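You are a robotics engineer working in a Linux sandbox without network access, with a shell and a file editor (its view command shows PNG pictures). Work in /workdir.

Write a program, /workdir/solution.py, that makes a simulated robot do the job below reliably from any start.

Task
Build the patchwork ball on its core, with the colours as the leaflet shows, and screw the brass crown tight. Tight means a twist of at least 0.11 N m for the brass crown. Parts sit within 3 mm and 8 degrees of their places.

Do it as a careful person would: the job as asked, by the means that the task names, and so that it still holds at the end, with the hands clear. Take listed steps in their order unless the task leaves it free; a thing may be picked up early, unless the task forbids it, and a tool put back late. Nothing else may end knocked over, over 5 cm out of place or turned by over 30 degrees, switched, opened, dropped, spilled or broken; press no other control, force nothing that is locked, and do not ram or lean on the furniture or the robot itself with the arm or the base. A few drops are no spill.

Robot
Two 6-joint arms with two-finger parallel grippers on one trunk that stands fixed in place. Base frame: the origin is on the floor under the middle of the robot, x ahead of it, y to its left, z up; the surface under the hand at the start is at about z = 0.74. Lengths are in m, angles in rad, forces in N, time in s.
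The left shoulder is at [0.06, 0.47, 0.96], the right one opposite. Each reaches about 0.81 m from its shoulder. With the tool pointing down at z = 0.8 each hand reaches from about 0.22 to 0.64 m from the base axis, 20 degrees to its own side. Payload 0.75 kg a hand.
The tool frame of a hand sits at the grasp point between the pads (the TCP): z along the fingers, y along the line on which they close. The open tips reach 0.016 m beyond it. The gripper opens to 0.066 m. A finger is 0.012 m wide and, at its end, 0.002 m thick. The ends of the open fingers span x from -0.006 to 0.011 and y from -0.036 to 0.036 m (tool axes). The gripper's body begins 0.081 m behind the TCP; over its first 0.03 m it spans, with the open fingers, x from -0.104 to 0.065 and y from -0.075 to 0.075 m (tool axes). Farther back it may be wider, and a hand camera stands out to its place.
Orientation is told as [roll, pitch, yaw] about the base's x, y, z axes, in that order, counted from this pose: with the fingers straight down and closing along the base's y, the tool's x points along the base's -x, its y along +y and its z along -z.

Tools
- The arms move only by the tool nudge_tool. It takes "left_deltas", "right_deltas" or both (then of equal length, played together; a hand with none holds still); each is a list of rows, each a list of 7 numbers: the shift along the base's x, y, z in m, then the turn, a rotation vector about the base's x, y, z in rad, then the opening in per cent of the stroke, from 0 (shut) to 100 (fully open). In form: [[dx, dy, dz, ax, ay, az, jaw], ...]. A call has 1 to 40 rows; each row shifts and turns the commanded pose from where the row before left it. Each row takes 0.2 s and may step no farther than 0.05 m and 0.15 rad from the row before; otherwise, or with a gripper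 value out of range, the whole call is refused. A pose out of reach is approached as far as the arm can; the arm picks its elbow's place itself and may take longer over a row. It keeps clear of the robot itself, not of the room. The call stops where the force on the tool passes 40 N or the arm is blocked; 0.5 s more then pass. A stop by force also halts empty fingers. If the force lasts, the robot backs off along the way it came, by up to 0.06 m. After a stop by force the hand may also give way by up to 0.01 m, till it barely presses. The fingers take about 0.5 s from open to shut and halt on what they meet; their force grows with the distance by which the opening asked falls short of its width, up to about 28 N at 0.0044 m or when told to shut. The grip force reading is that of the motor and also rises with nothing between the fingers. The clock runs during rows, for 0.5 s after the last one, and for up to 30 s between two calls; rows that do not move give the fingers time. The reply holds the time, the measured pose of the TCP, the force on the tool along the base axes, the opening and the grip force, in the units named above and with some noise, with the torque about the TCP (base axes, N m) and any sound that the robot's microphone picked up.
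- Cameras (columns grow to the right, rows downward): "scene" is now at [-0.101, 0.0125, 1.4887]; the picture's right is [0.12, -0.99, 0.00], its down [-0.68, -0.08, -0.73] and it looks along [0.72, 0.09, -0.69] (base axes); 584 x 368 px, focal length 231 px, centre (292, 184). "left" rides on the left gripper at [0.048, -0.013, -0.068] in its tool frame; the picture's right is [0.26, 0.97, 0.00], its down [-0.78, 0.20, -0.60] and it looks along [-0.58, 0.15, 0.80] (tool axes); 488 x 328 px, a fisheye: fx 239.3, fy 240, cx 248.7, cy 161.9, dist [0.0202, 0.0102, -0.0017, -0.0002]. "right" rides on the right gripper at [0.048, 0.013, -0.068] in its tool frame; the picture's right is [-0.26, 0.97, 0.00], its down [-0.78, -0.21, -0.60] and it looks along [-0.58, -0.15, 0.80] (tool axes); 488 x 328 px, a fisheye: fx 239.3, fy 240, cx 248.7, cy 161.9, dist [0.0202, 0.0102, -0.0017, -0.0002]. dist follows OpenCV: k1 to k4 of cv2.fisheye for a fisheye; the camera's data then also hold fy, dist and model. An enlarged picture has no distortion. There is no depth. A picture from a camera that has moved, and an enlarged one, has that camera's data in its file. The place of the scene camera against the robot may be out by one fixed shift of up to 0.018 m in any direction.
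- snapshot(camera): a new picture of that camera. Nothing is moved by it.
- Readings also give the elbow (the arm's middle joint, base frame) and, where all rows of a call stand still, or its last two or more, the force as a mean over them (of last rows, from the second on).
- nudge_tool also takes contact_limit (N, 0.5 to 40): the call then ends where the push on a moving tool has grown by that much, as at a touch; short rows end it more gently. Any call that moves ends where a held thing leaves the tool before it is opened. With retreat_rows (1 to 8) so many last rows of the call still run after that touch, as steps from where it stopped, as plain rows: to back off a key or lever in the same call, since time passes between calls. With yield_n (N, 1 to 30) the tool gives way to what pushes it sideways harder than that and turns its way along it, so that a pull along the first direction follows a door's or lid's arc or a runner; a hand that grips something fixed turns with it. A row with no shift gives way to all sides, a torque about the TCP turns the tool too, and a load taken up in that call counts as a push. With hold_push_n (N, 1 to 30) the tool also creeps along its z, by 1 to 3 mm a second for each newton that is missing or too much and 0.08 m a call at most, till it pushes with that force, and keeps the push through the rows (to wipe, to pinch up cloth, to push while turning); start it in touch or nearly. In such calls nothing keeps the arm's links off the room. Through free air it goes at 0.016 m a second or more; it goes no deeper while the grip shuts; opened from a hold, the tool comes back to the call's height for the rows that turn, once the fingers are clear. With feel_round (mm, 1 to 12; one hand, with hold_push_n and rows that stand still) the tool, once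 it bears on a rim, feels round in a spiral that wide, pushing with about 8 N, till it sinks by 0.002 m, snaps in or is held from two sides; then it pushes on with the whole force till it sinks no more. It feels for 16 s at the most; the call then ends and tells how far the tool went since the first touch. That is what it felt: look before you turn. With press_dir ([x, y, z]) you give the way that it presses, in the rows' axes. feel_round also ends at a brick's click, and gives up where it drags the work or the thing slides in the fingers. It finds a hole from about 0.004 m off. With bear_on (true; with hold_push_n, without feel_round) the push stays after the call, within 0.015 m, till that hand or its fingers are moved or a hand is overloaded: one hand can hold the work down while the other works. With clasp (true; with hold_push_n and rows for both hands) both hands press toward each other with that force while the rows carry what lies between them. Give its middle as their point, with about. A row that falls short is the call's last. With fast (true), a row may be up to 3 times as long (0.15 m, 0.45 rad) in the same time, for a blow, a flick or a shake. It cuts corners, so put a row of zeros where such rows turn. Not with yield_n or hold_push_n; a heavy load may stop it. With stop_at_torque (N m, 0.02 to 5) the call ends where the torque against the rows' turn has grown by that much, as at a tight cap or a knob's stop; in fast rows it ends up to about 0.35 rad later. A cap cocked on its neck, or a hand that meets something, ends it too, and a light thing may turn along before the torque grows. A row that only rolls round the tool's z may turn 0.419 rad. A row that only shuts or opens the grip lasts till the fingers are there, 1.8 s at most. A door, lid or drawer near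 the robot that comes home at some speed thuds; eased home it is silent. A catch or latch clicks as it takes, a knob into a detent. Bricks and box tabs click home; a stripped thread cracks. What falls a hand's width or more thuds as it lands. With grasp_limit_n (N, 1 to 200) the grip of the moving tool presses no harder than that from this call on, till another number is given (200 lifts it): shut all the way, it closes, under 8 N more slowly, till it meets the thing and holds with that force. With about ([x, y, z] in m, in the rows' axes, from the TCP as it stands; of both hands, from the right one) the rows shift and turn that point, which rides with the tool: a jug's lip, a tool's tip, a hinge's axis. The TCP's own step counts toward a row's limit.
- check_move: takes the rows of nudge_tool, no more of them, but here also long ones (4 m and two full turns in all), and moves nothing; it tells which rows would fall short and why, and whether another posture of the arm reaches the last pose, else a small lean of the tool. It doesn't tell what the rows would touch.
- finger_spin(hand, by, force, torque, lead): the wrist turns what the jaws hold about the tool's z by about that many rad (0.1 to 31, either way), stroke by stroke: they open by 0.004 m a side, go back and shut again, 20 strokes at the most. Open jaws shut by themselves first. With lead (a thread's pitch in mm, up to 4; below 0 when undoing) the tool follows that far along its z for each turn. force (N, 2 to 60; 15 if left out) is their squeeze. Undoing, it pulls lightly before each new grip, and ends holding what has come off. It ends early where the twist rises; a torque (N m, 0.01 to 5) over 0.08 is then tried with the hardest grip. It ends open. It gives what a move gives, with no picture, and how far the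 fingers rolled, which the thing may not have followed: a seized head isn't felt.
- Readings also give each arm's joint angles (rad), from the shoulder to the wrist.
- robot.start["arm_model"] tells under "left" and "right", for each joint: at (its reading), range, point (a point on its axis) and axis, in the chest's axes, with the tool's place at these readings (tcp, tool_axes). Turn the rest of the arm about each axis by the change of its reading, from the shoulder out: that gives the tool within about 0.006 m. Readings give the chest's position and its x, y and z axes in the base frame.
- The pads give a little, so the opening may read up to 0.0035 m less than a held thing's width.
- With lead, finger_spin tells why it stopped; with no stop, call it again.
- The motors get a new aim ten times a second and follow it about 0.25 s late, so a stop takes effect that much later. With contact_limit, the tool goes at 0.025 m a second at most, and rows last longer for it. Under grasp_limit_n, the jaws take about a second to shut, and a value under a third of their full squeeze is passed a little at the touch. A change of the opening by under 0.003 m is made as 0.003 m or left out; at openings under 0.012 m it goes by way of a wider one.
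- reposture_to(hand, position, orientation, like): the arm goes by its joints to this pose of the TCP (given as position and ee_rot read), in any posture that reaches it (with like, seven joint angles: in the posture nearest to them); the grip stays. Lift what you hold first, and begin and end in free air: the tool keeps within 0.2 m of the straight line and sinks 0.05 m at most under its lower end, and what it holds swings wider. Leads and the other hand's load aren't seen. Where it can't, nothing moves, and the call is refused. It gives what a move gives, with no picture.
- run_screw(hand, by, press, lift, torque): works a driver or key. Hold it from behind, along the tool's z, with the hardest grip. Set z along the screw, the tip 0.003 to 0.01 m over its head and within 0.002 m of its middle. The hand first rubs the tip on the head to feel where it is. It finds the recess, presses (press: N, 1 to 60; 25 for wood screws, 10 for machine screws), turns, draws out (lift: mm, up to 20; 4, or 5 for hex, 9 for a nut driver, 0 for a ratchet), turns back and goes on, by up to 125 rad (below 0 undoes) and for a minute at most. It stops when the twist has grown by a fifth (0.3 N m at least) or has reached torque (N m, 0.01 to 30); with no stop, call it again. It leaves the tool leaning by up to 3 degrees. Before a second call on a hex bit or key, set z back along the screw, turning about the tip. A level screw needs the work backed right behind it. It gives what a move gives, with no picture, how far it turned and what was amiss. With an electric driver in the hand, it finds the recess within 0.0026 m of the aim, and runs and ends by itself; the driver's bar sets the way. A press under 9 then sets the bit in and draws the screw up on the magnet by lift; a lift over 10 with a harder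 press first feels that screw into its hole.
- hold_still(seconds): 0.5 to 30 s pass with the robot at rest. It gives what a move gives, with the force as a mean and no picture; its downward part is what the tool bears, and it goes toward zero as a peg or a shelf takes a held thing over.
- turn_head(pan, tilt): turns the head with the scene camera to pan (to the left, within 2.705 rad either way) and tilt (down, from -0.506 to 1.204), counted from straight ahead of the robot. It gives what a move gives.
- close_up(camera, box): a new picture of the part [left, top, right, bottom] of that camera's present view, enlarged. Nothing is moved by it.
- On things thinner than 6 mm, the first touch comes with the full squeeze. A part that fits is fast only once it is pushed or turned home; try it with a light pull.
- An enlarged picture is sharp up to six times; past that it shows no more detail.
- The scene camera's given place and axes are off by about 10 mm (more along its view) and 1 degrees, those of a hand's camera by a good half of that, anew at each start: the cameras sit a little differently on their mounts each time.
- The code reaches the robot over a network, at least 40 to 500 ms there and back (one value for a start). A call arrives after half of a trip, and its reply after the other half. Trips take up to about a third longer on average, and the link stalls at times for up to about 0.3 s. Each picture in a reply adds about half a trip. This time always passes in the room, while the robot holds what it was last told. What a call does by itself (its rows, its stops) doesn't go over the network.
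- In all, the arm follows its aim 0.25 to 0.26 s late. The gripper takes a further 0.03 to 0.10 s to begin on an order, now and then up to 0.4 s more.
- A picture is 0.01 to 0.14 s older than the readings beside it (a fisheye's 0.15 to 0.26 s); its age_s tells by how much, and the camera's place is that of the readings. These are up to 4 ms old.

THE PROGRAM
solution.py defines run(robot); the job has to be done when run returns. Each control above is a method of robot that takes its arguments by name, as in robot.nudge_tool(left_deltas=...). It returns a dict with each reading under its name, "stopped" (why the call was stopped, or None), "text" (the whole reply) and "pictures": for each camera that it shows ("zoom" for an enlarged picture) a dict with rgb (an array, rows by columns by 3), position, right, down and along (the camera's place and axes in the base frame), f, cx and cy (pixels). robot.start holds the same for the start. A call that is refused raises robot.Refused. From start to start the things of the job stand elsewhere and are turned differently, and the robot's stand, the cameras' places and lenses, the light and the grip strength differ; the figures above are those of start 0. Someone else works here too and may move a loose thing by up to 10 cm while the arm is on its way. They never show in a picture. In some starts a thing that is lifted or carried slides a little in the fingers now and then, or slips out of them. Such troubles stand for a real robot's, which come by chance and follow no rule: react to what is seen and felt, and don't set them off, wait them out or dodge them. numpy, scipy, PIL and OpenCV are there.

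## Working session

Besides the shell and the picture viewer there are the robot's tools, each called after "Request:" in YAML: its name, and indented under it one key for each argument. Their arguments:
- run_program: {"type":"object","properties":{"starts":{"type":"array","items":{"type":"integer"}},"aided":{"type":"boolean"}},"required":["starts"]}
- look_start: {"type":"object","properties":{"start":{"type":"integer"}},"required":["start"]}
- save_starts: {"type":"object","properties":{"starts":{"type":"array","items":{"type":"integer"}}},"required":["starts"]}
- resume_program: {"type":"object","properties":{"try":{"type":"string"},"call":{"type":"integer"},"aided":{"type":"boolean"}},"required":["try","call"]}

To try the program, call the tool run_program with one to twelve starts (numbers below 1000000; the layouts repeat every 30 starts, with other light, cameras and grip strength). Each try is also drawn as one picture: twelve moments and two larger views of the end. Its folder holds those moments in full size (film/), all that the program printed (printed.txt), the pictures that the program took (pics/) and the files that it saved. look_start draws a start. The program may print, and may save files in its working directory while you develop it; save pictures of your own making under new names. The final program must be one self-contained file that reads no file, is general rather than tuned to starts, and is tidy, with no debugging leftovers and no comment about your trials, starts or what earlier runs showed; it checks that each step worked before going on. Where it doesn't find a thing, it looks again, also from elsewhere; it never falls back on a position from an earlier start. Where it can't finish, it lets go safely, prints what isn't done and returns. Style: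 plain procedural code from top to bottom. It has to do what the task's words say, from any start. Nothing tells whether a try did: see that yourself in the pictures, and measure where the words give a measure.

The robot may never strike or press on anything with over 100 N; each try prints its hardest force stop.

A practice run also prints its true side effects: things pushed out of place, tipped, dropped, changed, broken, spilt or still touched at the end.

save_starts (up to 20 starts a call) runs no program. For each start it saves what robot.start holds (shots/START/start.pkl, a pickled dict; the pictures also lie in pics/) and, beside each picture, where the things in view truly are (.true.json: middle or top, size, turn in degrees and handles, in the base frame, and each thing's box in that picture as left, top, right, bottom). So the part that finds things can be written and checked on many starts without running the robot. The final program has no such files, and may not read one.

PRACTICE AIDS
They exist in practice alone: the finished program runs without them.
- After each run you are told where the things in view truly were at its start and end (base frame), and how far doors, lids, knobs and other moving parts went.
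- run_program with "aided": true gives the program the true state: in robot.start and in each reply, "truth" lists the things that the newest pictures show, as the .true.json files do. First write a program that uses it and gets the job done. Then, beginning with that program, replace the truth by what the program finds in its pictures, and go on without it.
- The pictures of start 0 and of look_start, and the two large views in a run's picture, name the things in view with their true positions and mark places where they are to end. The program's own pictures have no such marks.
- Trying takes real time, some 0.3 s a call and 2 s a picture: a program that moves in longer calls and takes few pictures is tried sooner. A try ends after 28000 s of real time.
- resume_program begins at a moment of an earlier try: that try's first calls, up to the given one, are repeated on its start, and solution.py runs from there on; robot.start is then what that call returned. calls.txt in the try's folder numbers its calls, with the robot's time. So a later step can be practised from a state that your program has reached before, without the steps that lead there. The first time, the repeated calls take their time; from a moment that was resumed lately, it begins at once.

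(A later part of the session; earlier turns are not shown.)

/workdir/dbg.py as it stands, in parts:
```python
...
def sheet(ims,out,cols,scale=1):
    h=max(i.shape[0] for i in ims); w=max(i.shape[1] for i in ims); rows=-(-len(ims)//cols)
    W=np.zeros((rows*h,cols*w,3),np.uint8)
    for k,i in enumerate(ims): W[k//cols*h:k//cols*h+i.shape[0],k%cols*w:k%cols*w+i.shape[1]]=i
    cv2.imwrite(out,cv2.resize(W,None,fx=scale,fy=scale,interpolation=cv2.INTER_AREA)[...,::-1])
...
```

```bash
cd /workdir; ls; wc -l src/* exp/*; cat src/a_geometry.py src/b_models.py
```

```text
__pycache__
build.py
c1.py
c29.txt
cal10.pkl
cal29.pkl
coreviews.pkl
coreviews2.pkl
dbg.py
exp
g1.py
g2.py
g3.py
g4.py
g5.py
g6.py
g7.py
g8.py
geo_opt.py
geo_seg.py
k1.py
k2.py
lay.py
lib.py
mont.py
pics
runs
segviews.pkl
shots
show.py
solution.py
src
st10.pkl
start0
truth.py
vis.py
xlib.py
   71 src/a_geometry.py
   73 src/b_models.py
  202 src/c_vision.py
  114 src/d_arm.py
   65 src/e_eyes.py
   50 exp/common.py
   26 exp/e1.py
   22 exp/e2.py
   13 exp/e3.py
   41 exp/e4.py
    8 exp/e5.py
  685 total
import cv2
import numpy as np
from numpy.linalg import inv, norm
from scipy.ndimage import gaussian_filter
from scipy.optimize import least_squares
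from scipy.spatial import ConvexHull
from scipy.spatial.transform import Rotation

MM = 1e-3
DEG = np.pi / 180
TABLE = 0.74
UP = np.array([0.0, 0.0, 1.0])


# ---------------------------------------------------------------- frames

def turn(vector):
    return cv2.Rodrigues(np.array(vector, float))[0]


def rotvec(R):
    return Rotation.from_matrix(R).as_rotvec()


def frame(place=(0, 0, 0), R=None):
    T = np.eye(4)
    T[:3, 3] = place
    if R is not None:
        T[:3, :3] = R
    return T


def shift(x=0, y=0, z=0):
    return frame((x, y, z))


def about_x(angle):
    c, s = np.cos(angle), np.sin(angle)
    return np.array([[1, 0, 0, 0], [0, c, -s, 0], [0, s, c, 0], [0, 0, 0, 1]])


def about_y(angle):
    c, s = np.cos(angle), np.sin(angle)
    return np.array([[c, 0, s, 0], [0, 1, 0, 0], [-s, 0, c, 0], [0, 0, 0, 1]])


def about_z(angle):
    c, s = np.cos(angle), np.sin(angle)
    return np.array([[c, -s, 0, 0], [s, c, 0, 0], [0, 0, 1, 0], [0, 0, 0, 1]])


def apply(T, points):
    return np.asarray(points) @ T[:3, :3].T + T[:3, 3]


def difference(A, B, pivot=(0, 0, 0)):
    """The shift of the pivot and the turn that lead from pose B to pose A."""
    return np.r_[apply(A, pivot) - apply(B, pivot), rotvec(A[:3, :3] @ B[:3, :3].T)]


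def displaced(T, step, pivot=(0, 0, 0)):
    centre, R = apply(T, pivot), turn(step[3:])
    return frame(centre + step[:3] - R @ centre, R) @ T


def heading(T):
    return np.arctan2(T[1, 0], T[0, 0])


def wrap(angle):
    return (angle + np.pi) % (2 * np.pi) - np.pi


# ---------------------------------------------------------------- shapes (sizes in mm, as convex solids)

def circle(radius, z, count, at=(0, 0), phase=0):
    angles = phase + np.arange(count) * 2 * np.pi / count
    return np.c_[at[0] + radius * np.cos(angles), at[1] + radius * np.sin(angles), np.full(count, z)]


def lathe(profile, count, at=(0, 0), phase=0):
    return np.vstack([circle(radius, z, count, at, phase) for radius, z in profile])


def solid(corners, spacing=1.5, crease=20):
    """A convex solid with its edges sampled as rows of place, direction, two face normals and sharpness."""
    corners = np.array(corners) * MM
    hull = ConvexHull(corners)
    edges = []
    for i, (triangle, neighbours) in enumerate(zip(hull.simplices, hull.neighbors)):
        for k, j in enumerate(neighbours):
            first, second = hull.equations[i, :3], hull.equations[j, :3]
            if j < i or first @ second > 0.99999:
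                continue
            a, b = corners[np.delete(triangle, k)]
            count = max(1, round(norm(b - a) / spacing / MM))
            edges += [np.r_[a + t * (b - a), (b - a) / norm(b - a), first, second, first @ second < np.cos(crease * DEG)]
                      for t in (np.arange(count) + 0.5) / count]
    middle = corners.mean(0)
    return {"edges": np.array(edges), "planes": np.unique(hull.equations.round(6), axis=0), "corners": corners,
            "middle": middle, "radius": norm(corners - middle, axis=1).max()}


def hole_rim(radius, z, facing, at=(0, 0), count=24):
    normals = np.tile([0, 0, facing], (count, 1))
    along = circle(1, 0, count, phase=np.pi / 2)
    return {"edges": np.c_[circle(radius, z, count, at) * MM, along, normals, normals, np.ones(count)], "planes": None}


def segment_shape():
    """x points outward from the core's axis, z from the flat face to the pole."""
    corners = [[11.45, side * 5.85, z] for side in (-1, 1) for z in (0, 42)]
    for z in np.linspace(0, 42, 11):
        radius = np.sqrt(56.73 ** 2 - (z + 6.1) ** 2)
        half = 30 * DEG - np.arcsin(1.3 / radius)
        corners += [[radius * np.cos(a) - 1.25, radius * np.sin(a), z] for a in np.linspace(-half, half, 11)]
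    return [solid(corners), hole_rim(3.6, 42, 1, (19.65, 0)), hole_rim(3.6, 0, -1, (19.65, 0))]


def core_shape():
    """Foot, seat, hexagonal post, screw and six dowels, the first of them along x."""
    corner = 1 / np.cos(30 * DEG)
    post = [(10.55 * corner, 35.5), (10.55 * corner, 122.1), (7.05 * corner, 128.1)]
    return [solid(lathe([(60, 0), (60, 6.7)], 72), 3),
            solid(lathe([(28.75, 35), (28.75, 35.5)], 48), 3),
            solid(lathe(post, 6, phase=30 * DEG)),
            solid(lathe([(2.9, 128.1), (2.9, 138.9), (2.3, 139.5)], 16), crease=30),
            *[solid(lathe([(3.1, 35.5), (3.1, 124), (1.05, 127.15)], 12, at), 2.5, 50) for at in circle(19.65, 0, 6)]]


def finger_shapes(width):
    """Both fingers in the tool frame; only the edges near the tips are kept."""
    fingers = []
    for side in (-1, 1):
        tip = [[x, side * (width / MM / 2 + y), 16] for x in (-2.4, 7.4) for y in (0, 2.05)]
        root = [[x, side * (width / MM / 2 + y), -45] for x in (-25, 19.5) for y in (6.5, 30.1)]
        finger = solid(tip + root, crease=120)
        finger["edges"] = finger["edges"][finger["edges"][:, 2] > -0.022]
        fingers.append(finger)
    return fingers


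SEGMENT = segment_shape()
CORE = core_shape()
```

```bash
cd /workdir; cat src/c_vision.py src/d_arm.py src/e_eyes.py
```

```text
# ---------------------------------------------------------------- fitting shapes to pictures

def stated_camera(picture):
    axes = np.c_[picture["right"], picture["down"], picture["along"]]
    return frame(picture["position"], Rotation.from_matrix(axes).as_matrix())


def as_view(picture, eye, screens=()):
    """An undistorted picture with its camera's pose and the (shape, pose) pairs that stand in its way."""
    logs = np.log(picture["rgb"].astype(np.float32) + 12)
    red, green, blue = cv2.split(logs)
    tones = cv2.merge([logs.mean(2), 1.5 * (red - blue), 2.5 * (green - (red + blue) / 2)])
    return {"rgb": picture["rgb"], "tones": tones, "f": picture["f"], "eye": eye, "screens": list(screens),
            "centre": np.array([picture["cx"], picture["cy"]]) - 0.5}


def pixels(view, points):
    """Where points, given in the camera's frame, show."""
    return points[..., :2] / points[..., 2:] * view["f"] + view["centre"]


def hidden(points, eye, shape, owner=None):
    covered = np.zeros(len(points), bool)
    rays = eye - points
    rays /= norm(rays, axis=1)[:, None]
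    for k, part in enumerate(shape):
        if part["planes"] is None:
            continue
        to_middle = part["middle"] - points
        near = ~covered & ((to_middle ** 2).sum(1) - (to_middle * rays).sum(1) ** 2 < part["radius"] ** 2)
        if owner is not None:
            near &= owner != k
        if near.any():
            normals, offsets = part["planes"][:, :3], part["planes"][:, 3]
            slope = rays[near] @ normals.T + 1e-12
            meet = -(points[near] @ normals.T + offsets) / slope
            enter, leave = np.where(slope < 0, meet, -1).max(1), np.where(slope > 0, meet, 9).min(1)
            covered[near] = np.maximum(enter, 0.4 * MM) < leave
    return covered


def outline(view, shape, pose):
    """The visible edge points of a shape: their places, pixels, outward picture normals and weights."""
    T = inv(view["eye"]) @ pose
    eye = inv(T)[:3, 3]
    edges = np.vstack([part["edges"] for part in shape])
    owner = np.concatenate([np.full(len(part["edges"]), k) for k, part in enumerate(shape)])
    rays = eye - edges[:, :3]
    rays /= norm(rays, axis=1)[:, None]
    first, second = (rays * edges[:, 6:9]).sum(1), (rays * edges[:, 9:12]).sum(1)
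    border = (first > 0) != (second > 0)
    seen = apply(T, edges[:, :3])
    at = pixels(view, seen)
    keep = border | ((first > 0.1) & (second > 0.1) & (edges[:, 12] > 0))
    keep &= (seen[:, 2] > 0.01) & (at > 3).all(1) & (at < np.array(view["rgb"].shape[1::-1]) - 4).all(1)
    keep[keep] = ~hidden(edges[keep, :3], eye, shape, owner[keep])
    for screen, place in view["screens"]:
        into = inv(place) @ view["eye"]
        keep[keep] = ~hidden(apply(into, seen[keep]), into[:3, 3], screen)
    edges, seen, at = edges[keep], seen[keep], at[keep]
    along = pixels(view, seen + edges[:, 3:6] @ T[:3, :3].T * 1e-4) - at
    length = norm(along, axis=1) + 1e-12
    across = np.c_[along[:, 1], -along[:, 0]] / length[:, None]
    outward = pixels(view, seen + (edges[:, 6:9] + edges[:, 9:12]) @ T[:3, :3].T * 1e-4) - at
    across *= np.where((across * outward).sum(1) < 0, -1, 1)[:, None]
    return {"points": edges[:, :3], "seen": seen, "at": at, "across": across, "border": border[keep],
            "weight": np.minimum(1, length * seen[:, 2] / view["f"] / 1e-4)}


def profiles(image, line, steps):
    """The image sampled across each outline point."""
    along = np.c_[-line["across"][:, 1], line["across"][:, 0]]
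    grids = [(line["at"] + a * along)[:, None] + steps[None, :, None] * line["across"][:, None] for a in (-2, 0, 2)]
    return sum(cv2.remap(image, grid.astype(np.float32), None, cv2.INTER_LINEAR, borderMode=cv2.BORDER_REPLICATE)
               for grid in grids) / 3


def edge_candidates(view, line, reach, mask):
    """Offsets of the picture's edges across each outline point, and how much each looks like the shape's edge."""
    grain = max(1, reach / 4)
    steps = np.arange(-14, 15) * 0.75 * grain
    if ("blurred", grain) not in view:
        view["blurred", grain] = cv2.GaussianBlur(view["tones"], (0, 0), 0.6 * grain)
    tones = profiles(view["blurred", grain], line, steps)
    strength = norm(tones[:, 2:] - tones[:, :-2], axis=2)
    before, here, after = strength[:, :-2], strength[:, 1:-1], strength[:, 2:]
    fraction = np.clip(0.5 * (after - before) / (2 * here - before - after + 1e-9), -0.5, 0.5)
    likeness = ((here >= after) & (here > before)) * here ** 2 / (here ** 2 + 0.07 ** 2)
    if mask is not None:
        inside = np.pad(profiles(cv2.GaussianBlur(mask, (0, 0), 1.5 * grain), line, steps), ((0, 0), (1, 1)), "edge")
        leaving = np.clip(2 * (inside[:, :-6] - inside[:, 6:]), 0, 1)
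        likeness *= np.where(line["border"][:, None], 0.1 + 0.9 * leaving, 0.5)
    return steps[2:-2] + fraction * 0.75 * grain, likeness


def fit(view, shape, pose, prior, spread, pivot, mask=None, reaches=(8, 5, 3, 2, 1.5, 1, 1)):
    """Draw a pose onto the picture's edges; gives the share of the outline that is confirmed, and the pose."""
    stiffness = 1 / np.array(spread) ** 2
    for reach in reaches:
        line = outline(view, shape, pose)
        if len(line["at"]) < 20:
            return 0.0, pose
        offsets, likeness = edge_candidates(view, line, reach, mask)
        seen, across = line["seen"], line["across"]
        pull = np.c_[across, -(across * seen[:, :2]).sum(1) / seen[:, 2]] * view["f"] / seen[:, 2:]
        pull = pull @ view["eye"][:3, :3].T
        jacobian = np.c_[pull, np.cross(apply(pose, line["points"]) - apply(pose, pivot), pull)]
        strayed, step = difference(pose, prior, pivot), np.zeros(6)
        for _ in range(4):
            votes = likeness * np.exp(-0.5 * ((offsets - (jacobian @ step)[:, None]) / reach) ** 2)
            total = votes.sum(1)
            confidence = total / (total + 0.25)
            weighted = jacobian.T * line["weight"] * confidence / (2.5 * reach) ** 2
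            step = np.linalg.solve(weighted @ jacobian + np.diag(stiffness),
                                   weighted @ ((votes * offsets).sum(1) / (total + 1e-9)) - stiffness * strayed)
        pose = displaced(pose, step, pivot)
    return confidence @ line["weight"] / line["weight"].sum(), pose


def edge_maps(view, scale, mask):
    """For 16 directions, how much each pixel looks like an inner edge and like the shape's border."""
    def slopes(image, blur):
        small = cv2.resize(image, None, fx=1 / scale, fy=1 / scale, interpolation=cv2.INTER_AREA)
        small = cv2.GaussianBlur(small, (0, 0), blur)
        return cv2.Sobel(small, cv2.CV_32F, 1, 0) / 4, cv2.Sobel(small, cv2.CV_32F, 0, 1) / 4

    def widened(image):
        return cv2.dilate(image.astype(np.float32), np.ones((3, 3)))

    right, down = slopes(view["tones"], 0.7)
    mask_slopes = None if mask is None else slopes(mask, 1.2)
    maps = []
    for angle in np.arange(16) * np.pi / 8:
        c, s = np.cos(angle), np.sin(angle)
        across, along = ((right * c + down * s) ** 2).sum(2), ((down * c - right * s) ** 2).sum(2)
        edge = cv2.GaussianBlur(widened(across / (across + 2 * along + 0.12 ** 2)), (0, 0), 0.8)
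        if mask is None:
            maps.append((edge, edge))
        else:
            leaving = widened(np.clip(-3 * (mask_slopes[0] * c + mask_slopes[1] * s), 0, 1))
            maps.append((0.5 * edge, edge * (0.15 + 0.85 * leaving)))
    return np.array(maps)


def search(view, shape, poses, reach, pivot, mask=None, keep=4, scale=4):
    """Slide each pose across the picture by up to reach; gives the best-matching ones."""
    to_camera = inv(view["eye"])
    half = int(reach * view["f"] / apply(to_camera @ poses[0], pivot)[2] / scale) + 1
    maps = np.pad(edge_maps(view, scale, mask), [(0, 0), (0, 0), (half + 1, half + 1), (half + 1, half + 1)],
                  constant_values=0.1)
    found = []
    for pose in poses:
        line = outline(view, shape, pose)
        if len(line["at"]) < 20:
            continue
        some = slice(None, None, max(1, len(line["at"]) // 150))
        cells = np.round((line["at"][some] + 0.5) / scale + 0.5).astype(int)
        directions = np.round(np.arctan2(line["across"][some, 1], line["across"][some, 0]) * 8 / np.pi).astype(int) % 16
        weights = line["weight"][some].astype(np.float32)
        match = sum(weight * maps[direction, int(border), v:v + 2 * half + 1, u:u + 2 * half + 1]
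                    for (u, v), direction, border, weight in zip(cells, directions, line["border"][some], weights))
        match /= weights.sum()
        depth = apply(to_camera @ pose, pivot)[2]
        for v, u in zip(*np.nonzero((match == cv2.dilate(match, np.ones((5, 5)))) & (match > 0.85 * match.max()))):
            slide = view["eye"][:3, :2] @ [u - half, v - half] * scale * depth / view["f"]
            found.append((match[v, u], frame(slide) @ pose))
    return [pose for _, pose in sorted(found, key=score_of, reverse=True)[:keep]]


def score_of(candidate):
    return candidate[0]


def silhouette(view, shape, pose):
    filled = np.zeros(view["rgb"].shape[:2], np.uint8)
    for part in shape:
        if part["planes"] is not None:
            corners = apply(inv(view["eye"]) @ pose, part["corners"])
            corners[:, 2] = np.maximum(corners[:, 2], 0.005)
            cv2.fillConvexPoly(filled, cv2.convexHull(pixels(view, corners).round().astype(np.int32)), 1)
    return filled


def colour_mask(view, shape, pose, pivot, doubt):
    """How likely each pixel is to belong to a thing, learned from the colours in and around its expected place."""
    free = np.ones(view["rgb"].shape[:2], bool)
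    for screen, place in view["screens"]:
        free &= silhouette(view, screen, place) == 0
    filled = silhouette(view, shape, pose)
    scale = view["f"] / apply(inv(view["eye"]) @ pose, pivot)[2]
    depth, distance = (cv2.distanceTransform(image, cv2.DIST_L2, 3) / scale for image in (filled, 1 - filled))
    bins = np.clip((cv2.GaussianBlur(view["tones"], (0, 0), 1) - [2, -3, -2.5]) / [0.2, 0.14, 0.1], 0, [19, 47, 39])
    bins = tuple(bins.astype(int).transpose(2, 0, 1))
    densities = []
    for sample in (free & (depth > min(doubt, 0.5 * depth.max())), (distance > doubt) & (distance < doubt + 0.025)):
        counts = np.zeros((20, 48, 40))
        np.add.at(counts, tuple(index[sample] for index in bins), 1 / (sample.sum() + 1))
        densities.append(gaussian_filter(counts, 0.7))
    inside, outside = densities
    return ((inside + 1e-6) / (inside + outside + 2e-6)).astype(np.float32)[bins]


# ---------------------------------------------------------------- arms

SIDE = {"left": 1, "right": -1}
LOWEST = np.array([-3.054, -1.815, 0.035, -3.054, -1.833, -3.054])
HIGHEST = np.array([3.054, 1.2217, 3.107, 3.054, 2.199, 3.054])
FRICTION = np.array([3.5, 9.5, 7.0, 3.0, 1.5, 4.0]) * 1e-3  # how far a moving joint trails its command
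DOWN = about_y(np.pi)
FULL_OPENING = 0.066
READINGS = {}
ARM = {hand: {"offset": np.zeros(6), "slack": np.zeros(6), "jaw": 100} for hand in SIDE}


def shoulder(hand):
    return np.array([0.06, 0.47 * SIDE[hand], 0.96])


def forward(hand, q):
    return (frame(shoulder(hand)) @ about_z(q[0]) @ about_y(q[1]) @ shift(0.0595, 0, 0.3) @ about_y(q[2])
            @ shift(z=0.3) @ about_z(q[3]) @ about_y(q[4]) @ about_z(q[5]) @ shift(z=0.1998))


def inverse(hand, T):
    """The joint angles for a tool pose, or None beyond the arm's length."""
    upper, bend = np.hypot(0.0595, 0.3), np.arctan2(0.0595, 0.3)
    wrist = T[:3, 3] - 0.1998 * T[:3, 2] - shoulder(hand)
    cosine = (wrist @ wrist - upper ** 2 - 0.09) / (0.6 * upper)
    if abs(cosine) > 1:
        return None
    elbow = np.arccos(cosine)
    swing = np.arctan2(wrist[1], wrist[0])
    lean = np.arctan2(np.hypot(*wrist[:2]), wrist[2]) - np.arctan2(0.3 * np.sin(elbow), upper + 0.3 * cosine)
    M = (about_z(swing) @ about_y(lean + elbow)).T @ T
    return np.array([swing, lean - bend, elbow + bend, np.arctan2(M[1, 2], M[0, 2]),
                     np.arccos(np.clip(M[2, 2], -1, 1)), np.arctan2(M[2, 1], -M[2, 0])])


def motor_angles(hand):
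    R = Rotation.from_euler("xyz", READINGS[hand + "_ee_rot"]).as_matrix()
    return inverse(hand, frame(READINGS[hand + "_position"], R) @ DOWN)


def joints(hand):
    return motor_angles(hand) + ARM[hand]["offset"]


def tool(hand):
    return forward(hand, joints(hand))


def opening(hand):
    return READINGS[hand + "_gripper_width"]


def commanded(hand, q, slack):
    """The pose to ask for so that the arm, sagging and trailing, comes to the joint angles q."""
    elbow, forearm = 0.306 * np.sin(q[1] + 0.196), 0.3 * np.sin(q[1] + q[2])
    sag = np.array([0, 0.05 * elbow + 0.031 * forearm, 0.031 * forearm, 0, 0, 0])
    return forward(hand, q - ARM[hand]["offset"] + slack - sag)


def play(robot, hand, rows, **options):
    """Send rows; tell whether all of them ran."""
    for first in range(0, len(rows), 40):
        reply = robot.nudge_tool(**{hand + "_deltas": rows[first:first + 40]}, **options)
        READINGS.update(reply)
        if reply["stopped"] or any("out of reach" in key for key in reply):
            print("cut short:", reply["stopped"], [(k, v) for k, v in reply.items() if "out of reach" in k])
            return False
    return True


def follow(robot, hand, path, stride=0.045, rest=0, **options):
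    """Go through a list of joint angles."""
    arm, q = ARM[hand], joints(hand)
    pose, rows = commanded(hand, q, arm["slack"]), []
    for goal in path:
        slack = np.where(abs(goal - q) > 1e-3, FRICTION * np.sign(goal - q), arm["slack"])
        count = 1
        while True:
            poses = [pose] + [commanded(hand, q + (goal - q) * t, arm["slack"] + (slack - arm["slack"]) * t)
                              for t in np.arange(1, count + 1) / count]
            steps = np.array([difference(b, a) for a, b in zip(poses, poses[1:])])
            excess = max(norm(steps[:, :3], axis=1).max() / stride, norm(steps[:, 3:], axis=1).max() / 0.145)
            if excess <= 1:
                break
            count = int(np.ceil(count * excess))
        rows += [step + [arm["jaw"]] for step in steps.tolist()]
        pose, q, arm["slack"] = poses[-1], goal, slack
    return play(robot, hand, rows + [[0] * 6 + [arm["jaw"]]] * rest, **options)


def straight(hand, start, goal, spacing=0.02):
    """Joint angles along the straight way between two tool poses."""
    step = difference(goal, start)
    count = int(max(norm(step[:3]) / spacing, norm(step[3:]) / 0.14)) + 1
    return [inverse(hand, displaced(start, step * t)) for t in np.arange(1, count + 1) / count]


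def settle(robot, hand, goal, tolerance=0.8 * MM, tries=8):
    """Correct the tool's pose by its readings until it is within the tolerance."""
    for _ in range(tries):
        miss = difference(goal, tool(hand))
        if norm(miss[:2]) < tolerance and abs(miss[2]) < 1.5 * tolerance and norm(miss[3:]) < 15 * tolerance:
            return True
        q = joints(hand)
        follow(robot, hand, [q + 0.8 * (inverse(hand, goal) - q)], stride=0.003, rest=1)
    return False


def set_jaws(robot, hand, width, **options):
    ARM[hand]["jaw"] = float(np.clip(100 * width / FULL_OPENING, 0, 100))
    play(robot, hand, [[0] * 6 + [ARM[hand]["jaw"]]], **options)


# ---------------------------------------------------------------- hand cameras and their calibration

SIGHTINGS = []  # measurements of the core, from which the joints' offsets and the cameras' mounts are learned
SITES = []  # the places (x, y, heading) at which the core has stood
CORE_PIVOT = (0, 0, 0.1)


def eye(hand):
    return tool(hand) @ ARM[hand]["mount"]


def close_view(robot, hand, centre, radius):
    """An enlarged view of a ball of space, or None if the hand's camera doesn't face it."""
    focal, middle, size = ARM[hand]["lens"]
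    x, y, z = apply(inv(eye(hand)), centre)
    angle = np.arctan2(np.hypot(x, y), z)
    at = middle + focal * angle * np.array([x, y]) / np.hypot(x, y)
    half = np.clip(focal * np.arcsin(min(1, radius / norm([x, y, z]))), 40, size.min() / 2)
    at = np.clip(at, half, size - half)
    picture = robot.close_up(camera=hand, box=np.r_[at - half, at + half].astype(int).tolist())["pictures"]["zoom"]
    return as_view(picture, eye(hand), [(finger_shapes(opening(hand)), tool(hand))])


def learn_mount(robot, hand):
    """Find the camera's true place on the hand from how it sees the open fingers."""
    lens = robot.start["pictures"][hand]
    ARM[hand]["lens"] = lens["f"], np.array([lens["cx"], lens["cy"]]), np.array(lens["rgb"].shape[1::-1])
    picture = robot.close_up(camera=hand, box=[84, 0, 412, 328])["pictures"]["zoom"]
    stated = inv(tool(hand)) @ stated_camera(picture)
    view, fingers = as_view(picture, stated), finger_shapes(opening(hand))
    light = view["tones"][..., 0]
    dark = np.clip((np.percentile(light, 75) - light) / 0.5, 0, 1).astype(np.float32)
    starts = [search(view, fingers, [frame(stated[:3, 2] * depth)], 0.012, (0, 0, 0), dark, keep=1)[0]
              for depth in (-0.016, -0.008, 0, 0.008, 0.016)]
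    score, pose = max((fit(view, fingers, start, np.eye(4), [0.01] * 3 + [0.012] * 3, stated[:3, 3], dark)
                       for start in starts), key=score_of)
    ARM[hand]["mount"] = ARM[hand]["first mount"] = inv(pose) @ stated
    return score


def site_pose(site):
    return shift(site[0], site[1], TABLE) @ about_z(site[2])


def calibrate():
    """Fit the joints' offsets, the cameras' mounts and the core's places to all sightings."""
    def unpack(values):
        for hand, part in zip(SIDE, values[:24].reshape(2, 12)):
            ARM[hand]["offset"] = part[:6]
            ARM[hand]["mount"] = ARM[hand]["first mount"] @ frame(part[6:9], turn(part[9:]))
            ARM[hand]["learned"] = part
        SITES[:] = values[24:].reshape(-1, 3)

    def misfits(values):
        unpack(values)
        misses = [difference(forward(hand, angles + ARM[hand]["offset"]) @ ARM[hand]["mount"] @ seen,
                             site_pose(SITES[site]), CORE_PIVOT) / ([0.4 * MM] * 3 + [0.15 * DEG] * 3)
                  for hand, angles, seen, site in SIGHTINGS]
        tamed = [miss / (1 + miss @ miss / 50) ** 0.25 for miss in misses]
        return np.concatenate(tamed + [values[:24] / np.tile([2.5 * DEG] * 6 + [1.5 * MM] * 3 + [0.5 * DEG] * 3, 2)])

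    values = np.concatenate([ARM[hand].get("learned", np.zeros(12)) for hand in SIDE] + SITES)
    unpack(least_squares(misfits, values, x_scale=0.01, max_nfev=8).x)
```

```bash
cd /workdir; cat exp/common.py exp/e4.py exp/e5.py build.py dbg.py show.py truth.py
```

```text
import pickle
np.set_printoptions(precision=2,suppress=True,linewidth=170)
LOG=[]
def keep(tag,view,**k):
    LOG.append((tag,{a:b for a,b in view.items() if a in('rgb','f','eye','centre','screens')},k)); pickle.dump(LOG,open('log.pkl','wb'))
def say(hand,tag): print(tag,'t%.0f'%READINGS['time'],tool(hand)[:3,3]*1e3,'F',READINGS[hand+'_wrist_force'],READINGS[hand+'_torque'],'w',opening(hand),READINGS[hand+'_gripper_force'],[v for k,v in READINGS.items() if 'sound' in k or 'heard' in k])
def go(robot,hand,T,**k): return follow(robot,hand,[inverse(hand,T)],**k)
def line(robot,hand,T,**k): return follow(robot,hand,straight(hand,tool(hand),T),**k)
def facing(hand,p): return np.arctan2(*(np.array(p)-shoulder(hand))[1::-1])
def sight(robot,hand,guess,reach,yaws=(0,),screens=()):
    view=close_view(robot,hand,apply(guess,(0,0,.07)),.085+reach/2); view['screens']+=list(screens)
    wide=reach>.02
    cs=search(view,CORE,[displaced(guess@about_z(y),np.r_[view['eye'][:3,2]*d,0,0,0],CORE_PIVOT) for y in yaws for d in((-.008,.008) if wide else (0,))],reach,CORE_PIVOT,keep=3 if wide else 1)
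    sc,T=max((fit(view,CORE,c,c,[.02]*3+[.1]*3,CORE_PIVOT) for c in cs),key=score_of)
    keep('core',view,T=T); d=difference(T,guess,CORE_PIVOT); print('core',hand,round(sc,2),d[:3]*1e3,d[3:]/DEG); return sc,T,view
def note(hand,T,new=False):
    if new: SITES.append(np.r_[T[:2,3],heading(T)])
    SIGHTINGS.append((hand,motor_angles(hand),inv(eye(hand))@T,len(SITES)-1)); calibrate()
def calib(robot,hand,guess):
    for k,(spin,tx,ty) in enumerate([(0,0,15),(70,15,30),(130,-15,10),(-60,-15,35),(-120,15,15)]):
        c=guess[:3,3]+[0,0,.1]
        for ty in range(ty,70,5):
            T=frame(c)@about_z(facing(hand,c))@about_x(tx*DEG)@about_y(-ty*DEG)@about_z(spin*DEG)@DOWN@shift(0,0,-.09); q=inverse(hand,T)
            if q is not None and q[2]>.4: break
        go(robot,hand,T,rest=1)
        new=not SITES
        sc,T,_=sight(robot,hand,guess,.035 if k==0 else .025,np.arange(-30,30,10)*DEG if new else (0,))
        note(hand,T,new); guess=site_pose(SITES[-1])
    print(hand,ARM[hand]['offset']/DEG,ARM[hand]['learned'][6:9]*1e3,SITES[-1]*[1e3,1e3,1/DEG])
def truth(robot,name,r=None): return [t for t in (r or READINGS)['truth'] if name in t['name']]
def park(robot,hand): go(robot,hand,shift(.28,.45*SIDE[hand],1.05)@DOWN)
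def restore(path,n=None):
    a,s,t=pickle.load(open(path,'rb'))
    for h in SIDE: ARM[h].update(a[h]); ARM[h]['slack']=np.zeros(6)
    SIGHTINGS[:]=s[:n]; SITES[:]=t[:max(x[3] for x in SIGHTINGS)+1]; calibrate()
def still(robot,h,tag,s=1):
    READINGS.update(robot.hold_still(seconds=s)); say(h,tag); print('   mean',READINGS.get(h+'_mean force'))
SP=(0.03,0,0.018)
def seg_truth(t):
    T=frame(t['centre'])@about_z(t['yaw']*DEG)
    return (T@about_x(np.pi) if t['tilt']>90 else T)@shift(-.0333,0,-.021)
def seg_look(robot,h,guess,reach,yaws=(0,),spread=[.02,.02,.003,.04,.04,.3],screens=(),view=None,tag='seg'):
    view=view or close_view(robot,h,apply(guess,SP),.045+reach); view['screens']+=list(screens)
    m=colour_mask(view,SEGMENT,guess,SP,reach*.7)
    cs=search(view,SEGMENT,[displaced(guess,[0,0,0,0,0,y],SP) for y in yaws],reach,SP,m,keep=3)
    sc,T=max((fit(view,SEGMENT,c,guess,spread,SP,m) for c in cs),key=score_of)
    keep(tag,view,T=T,guess=guess); d=difference(T,guess,SP); print(tag,h,round(sc,2),d[:3]*1e3,d[3:]/DEG); return sc,T
def reachable(h,T,m=.06):
    q=inverse(h,T); return q is not None and (q>LOWEST+m).all() and (q<HIGHEST-m).all() and q[2]>.3
def settle(robot, hand, goal, tolerance=0.8 * MM, tries=4):
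    for i in range(tries+1):
        miss = difference(goal, tool(hand)); print('    miss',miss[:3]*1e3,miss[3:]/DEG)
        if i==tries or norm(miss[:2]) < tolerance and abs(miss[2]) < 2.5 * tolerance and norm(miss[3:]) < 20 * tolerance: return
        q = joints(hand)
        follow(robot, hand, [q + 0.8 * (inverse(hand, goal) - q)], stride=0.003, rest=1)
def lower(robot,h,c,slot,force):
    K=site_pose(SITES[-1])
    S=seg_truth(dict(centre=np.array(c)-[.008,.006,0],yaw=180,tilt=180))
    goal=K@about_z(slot*60*DEG)@shift(z=.0775)@about_x(np.pi)
    for flip in (0,np.pi):
        g=shift(.0333,0,.012-.016)@about_z(np.pi/2+flip)@shift(-.0025)
        if reachable(h,S@g) and reachable(h,shift(z=.1)@goal@g): break
    go(robot,h,shift(z=.06)@S@g,rest=1)
    sc,S=seg_look(robot,h,S,.015,np.array([-10,0,10])*DEG)
    line(robot,h,shift(z=.02)@S@g); settle(robot,h,shift(z=.02)@S@g,1.2*MM)
    line(robot,h,S@g,stride=.01); settle(robot,h,S@g,1.5*MM); say(h,'at')
    set_jaws(robot,h,0,grasp_limit_n=force); say(h,'grip'); held=inv(tool(h))@S
    line(robot,h,shift(z=.04)@tool(h),stride=.01,rest=1); say(h,'up')
    sc,S=seg_look(robot,h,tool(h)@held,.004,spread=[.005]*3+[.1]*3,tag='held'); held=inv(tool(h))@S
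    line(robot,h,shift(z=.12)@tool(h))
    over=shift(z=.127+.042-.0775+.006)@goal
    go(robot,h,shift(z=.03)@over@inv(held)); line(robot,h,over@inv(held),stride=.015,rest=1); say(h,'over')
    view=close_view(robot,h,apply(tool(h),(0,0,.035)),.085)
    sc,S=seg_look(robot,h,tool(h)@held,.003,spread=[.005]*3+[.1]*3,tag='held',view=view); held=inv(tool(h))@S
    view['screens'].append((SEGMENT,S)); sc,T=fit(view,CORE,K,K,[.005]*3+[.03]*3,CORE_PIVOT); d=difference(T,K,CORE_PIVOT); print('core',sc,d[:3]*1e3,d[3:]/DEG); keep('core',view,T=T)
    over=frame(d[:3])@over
    settle(robot,h,shift(z=-.003)@over@inv(held))
    for dz in (.012,.033):
        line(robot,h,shift(z=-dz)@over@inv(held),stride=.005,rest=1); say(h,'in'); print('    miss',difference(shift(z=-dz)@over@inv(held),tool(h))*1e3)
    seg_look(robot,h,tool(h)@held,.003,spread=[.005]*3+[.1]*3,tag='held')
    set_jaws(robot,h,opening(h)+.006); say(h,'open'); print([k for k in READINGS if k not in robot.start])
    line(robot,h,shift(z=.07)@tool(h),rest=1); set_jaws(robot,h,.066); print([t for t in truth(robot,'segment') if norm(np.array(t['centre'][:2])-K[:2,3])<.1])
    v=close_view(robot,h,apply(K,(0,0,.07)),.085); keep('after',v,T=goal)
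def run(robot):
    READINGS.update(robot.start); h='left'; restore('/workdir/runs/015_start10/state.pkl')
    line(robot,h,shift(z=.03)@tool(h))
    lower(robot,h,[0.457, 0.287, 0.773],0,10)
    lower(robot,h,[0.549, 0.209, 0.773],1,200)
    lower(robot,h,[0.459, 0.207, 0.773],2,10)
    pickle.dump((ARM,SIGHTINGS,SITES),open('state.pkl','wb'))
def run(robot):
    READINGS.update(robot.start)
    for h in SIDE: go(robot,h,shift(.3,.55*SIDE[h],1.08)@DOWN)
    READINGS.update(robot.turn_head(pan=0,tilt=0.95))
    tiles=[[robot.close_up(camera='scene',box=[73+146*i,92+92*j,219+146*i,184+92*j])['pictures']['zoom'] for i in range(3)] for j in range(2)]
    p=tiles[0][0]; C=stated_camera(p); x,y,z=apply(inv(C),(.85,0,.84)); f=p['f']/4; u,v=292+f*x/z,184+f*y/z
    leaf=robot.close_up(camera='scene',box=[int(u-110),int(v-50),int(u+110),int(v+50)])['pictures']['zoom']
    pickle.dump((tiles,leaf,READINGS['truth']),open('survey.pkl','wb'))
import sys,glob
parts=sorted(glob.glob('/workdir/src/[a-y]_*.py'))
src=''.join(open(p).read() for p in parts)
open('/workdir/lib.py','w').write(src)
if len(sys.argv)>1: open('/workdir/solution.py','w').write(src+''.join(open(a).read() for a in sys.argv[1:]))
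from lib import *
def draw(view,shape,T,img=None,col=(0,255,0),k=1):
    if img is None: img=cv2.resize(np.ascontiguousarray(view['rgb']),None,fx=k,fy=k,interpolation=cv2.INTER_CUBIC)
    for u in outline(view,shape,T)['at']: cv2.circle(img,tuple(np.round(((u+.5)*k-.5)*16).astype(int).tolist()),10,col,-1,cv2.LINE_AA,4)
    return img
def sheet(ims,out,cols,scale=1):
    h=max(i.shape[0] for i in ims); w=max(i.shape[1] for i in ims); rows=-(-len(ims)//cols)
    W=np.zeros((rows*h,cols*w,3),np.uint8)
    for k,i in enumerate(ims): W[k//cols*h:k//cols*h+i.shape[0],k%cols*w:k%cols*w+i.shape[1]]=i
    cv2.imwrite(out,cv2.resize(W,None,fx=scale,fy=scale,interpolation=cv2.INTER_AREA)[...,::-1])
np.set_printoptions(precision=2,suppress=True,linewidth=170)
from dbg import *; import pickle,sys
L=pickle.load(open(f'runs/{sys.argv[1]}/log.pkl','rb')); idx=eval(sys.argv[2]); ims=[]
for i in idx:
    t,v,k=L[i]; sh=k.get('shape') or {'core':CORE,'ring':globals().get('RING'),'crown':globals().get('CROWN')}.get(t,SEGMENT)
    im=draw(v,sh,k['T']) if 'T' in k else v['rgb'].copy(); cv2.putText(im,f'{i} {t}',(4,20),0,.7,(255,255,0),2); ims.append(im)
print(len(L),[t for t,_,_ in L] if len(L)<60 else ''); sheet(ims,'pics/a.png',int(sys.argv[3]),float(sys.argv[4]))
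import json,numpy as np
def things(s):
    names={}
    for c in ['scene','left','right']:
        for th in json.load(open(f'/workdir/shots/{s}/pics/000_{c}.true.json'))['things']:
            names[(th['name'],tuple(th['centre']))]=th
    return list(names.values())
```

```bash
cd /workdir; cat > s1.py <<'E'
from dbg import *; import pickle
def stitch(tiles,f=900,size=(1760,760)):
    return None
ims=[];lf=[]
for s in (9,15,25,29,7,19):
    tiles,leaf,tr=pickle.load(open(f'runs/017_start{s}/survey.pkl','rb'))
    if s==9:
        for r in tiles:
            for p in r: print(p['rgb'].shape,p['f'],p['cx'],p['cy'],np.round(p['along'],3),np.round(p['position'],4),np.round(p['right'],3))
        print(leaf['rgb'].shape)
    im=np.vstack([np.hstack([p['rgb'] for p in r]) for r in tiles]); ims.append(im); lf.append(leaf['rgb'])
sheet(ims[:3],'pics/a.png',1,.8); sheet(lf,'pics/b.png',2,1)
E
python3 s1.py
```

```text
(368, 584, 3) 910.3 876.0 368.0 [ 0.58 -0.   -0.81] [-0.12 -0.    1.47] [-0. -1.  0.]
(368, 584, 3) 910.3 292.0 368.0 [ 0.58 -0.   -0.81] [-0.12 -0.    1.47] [-0. -1.  0.]
(368, 584, 3) 910.3 -292.0 368.0 [ 0.58 -0.   -0.81] [-0.12 -0.    1.47] [-0. -1.  0.]
(368, 584, 3) 910.3 876.0 0.0 [ 0.58 -0.   -0.81] [-0.12 -0.    1.47] [-0. -1.  0.]
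(368, 584, 3) 910.3 292.0 0.0 [ 0.58 -0.   -0.81] [-0.12 -0.    1.47] [-0. -1.  0.]
(368, 584, 3) 910.3 -292.0 0.0 [ 0.58 -0.   -0.81] [-0.12 -0.    1.47] [-0. -1.  0.]
(368, 584, 3)
```

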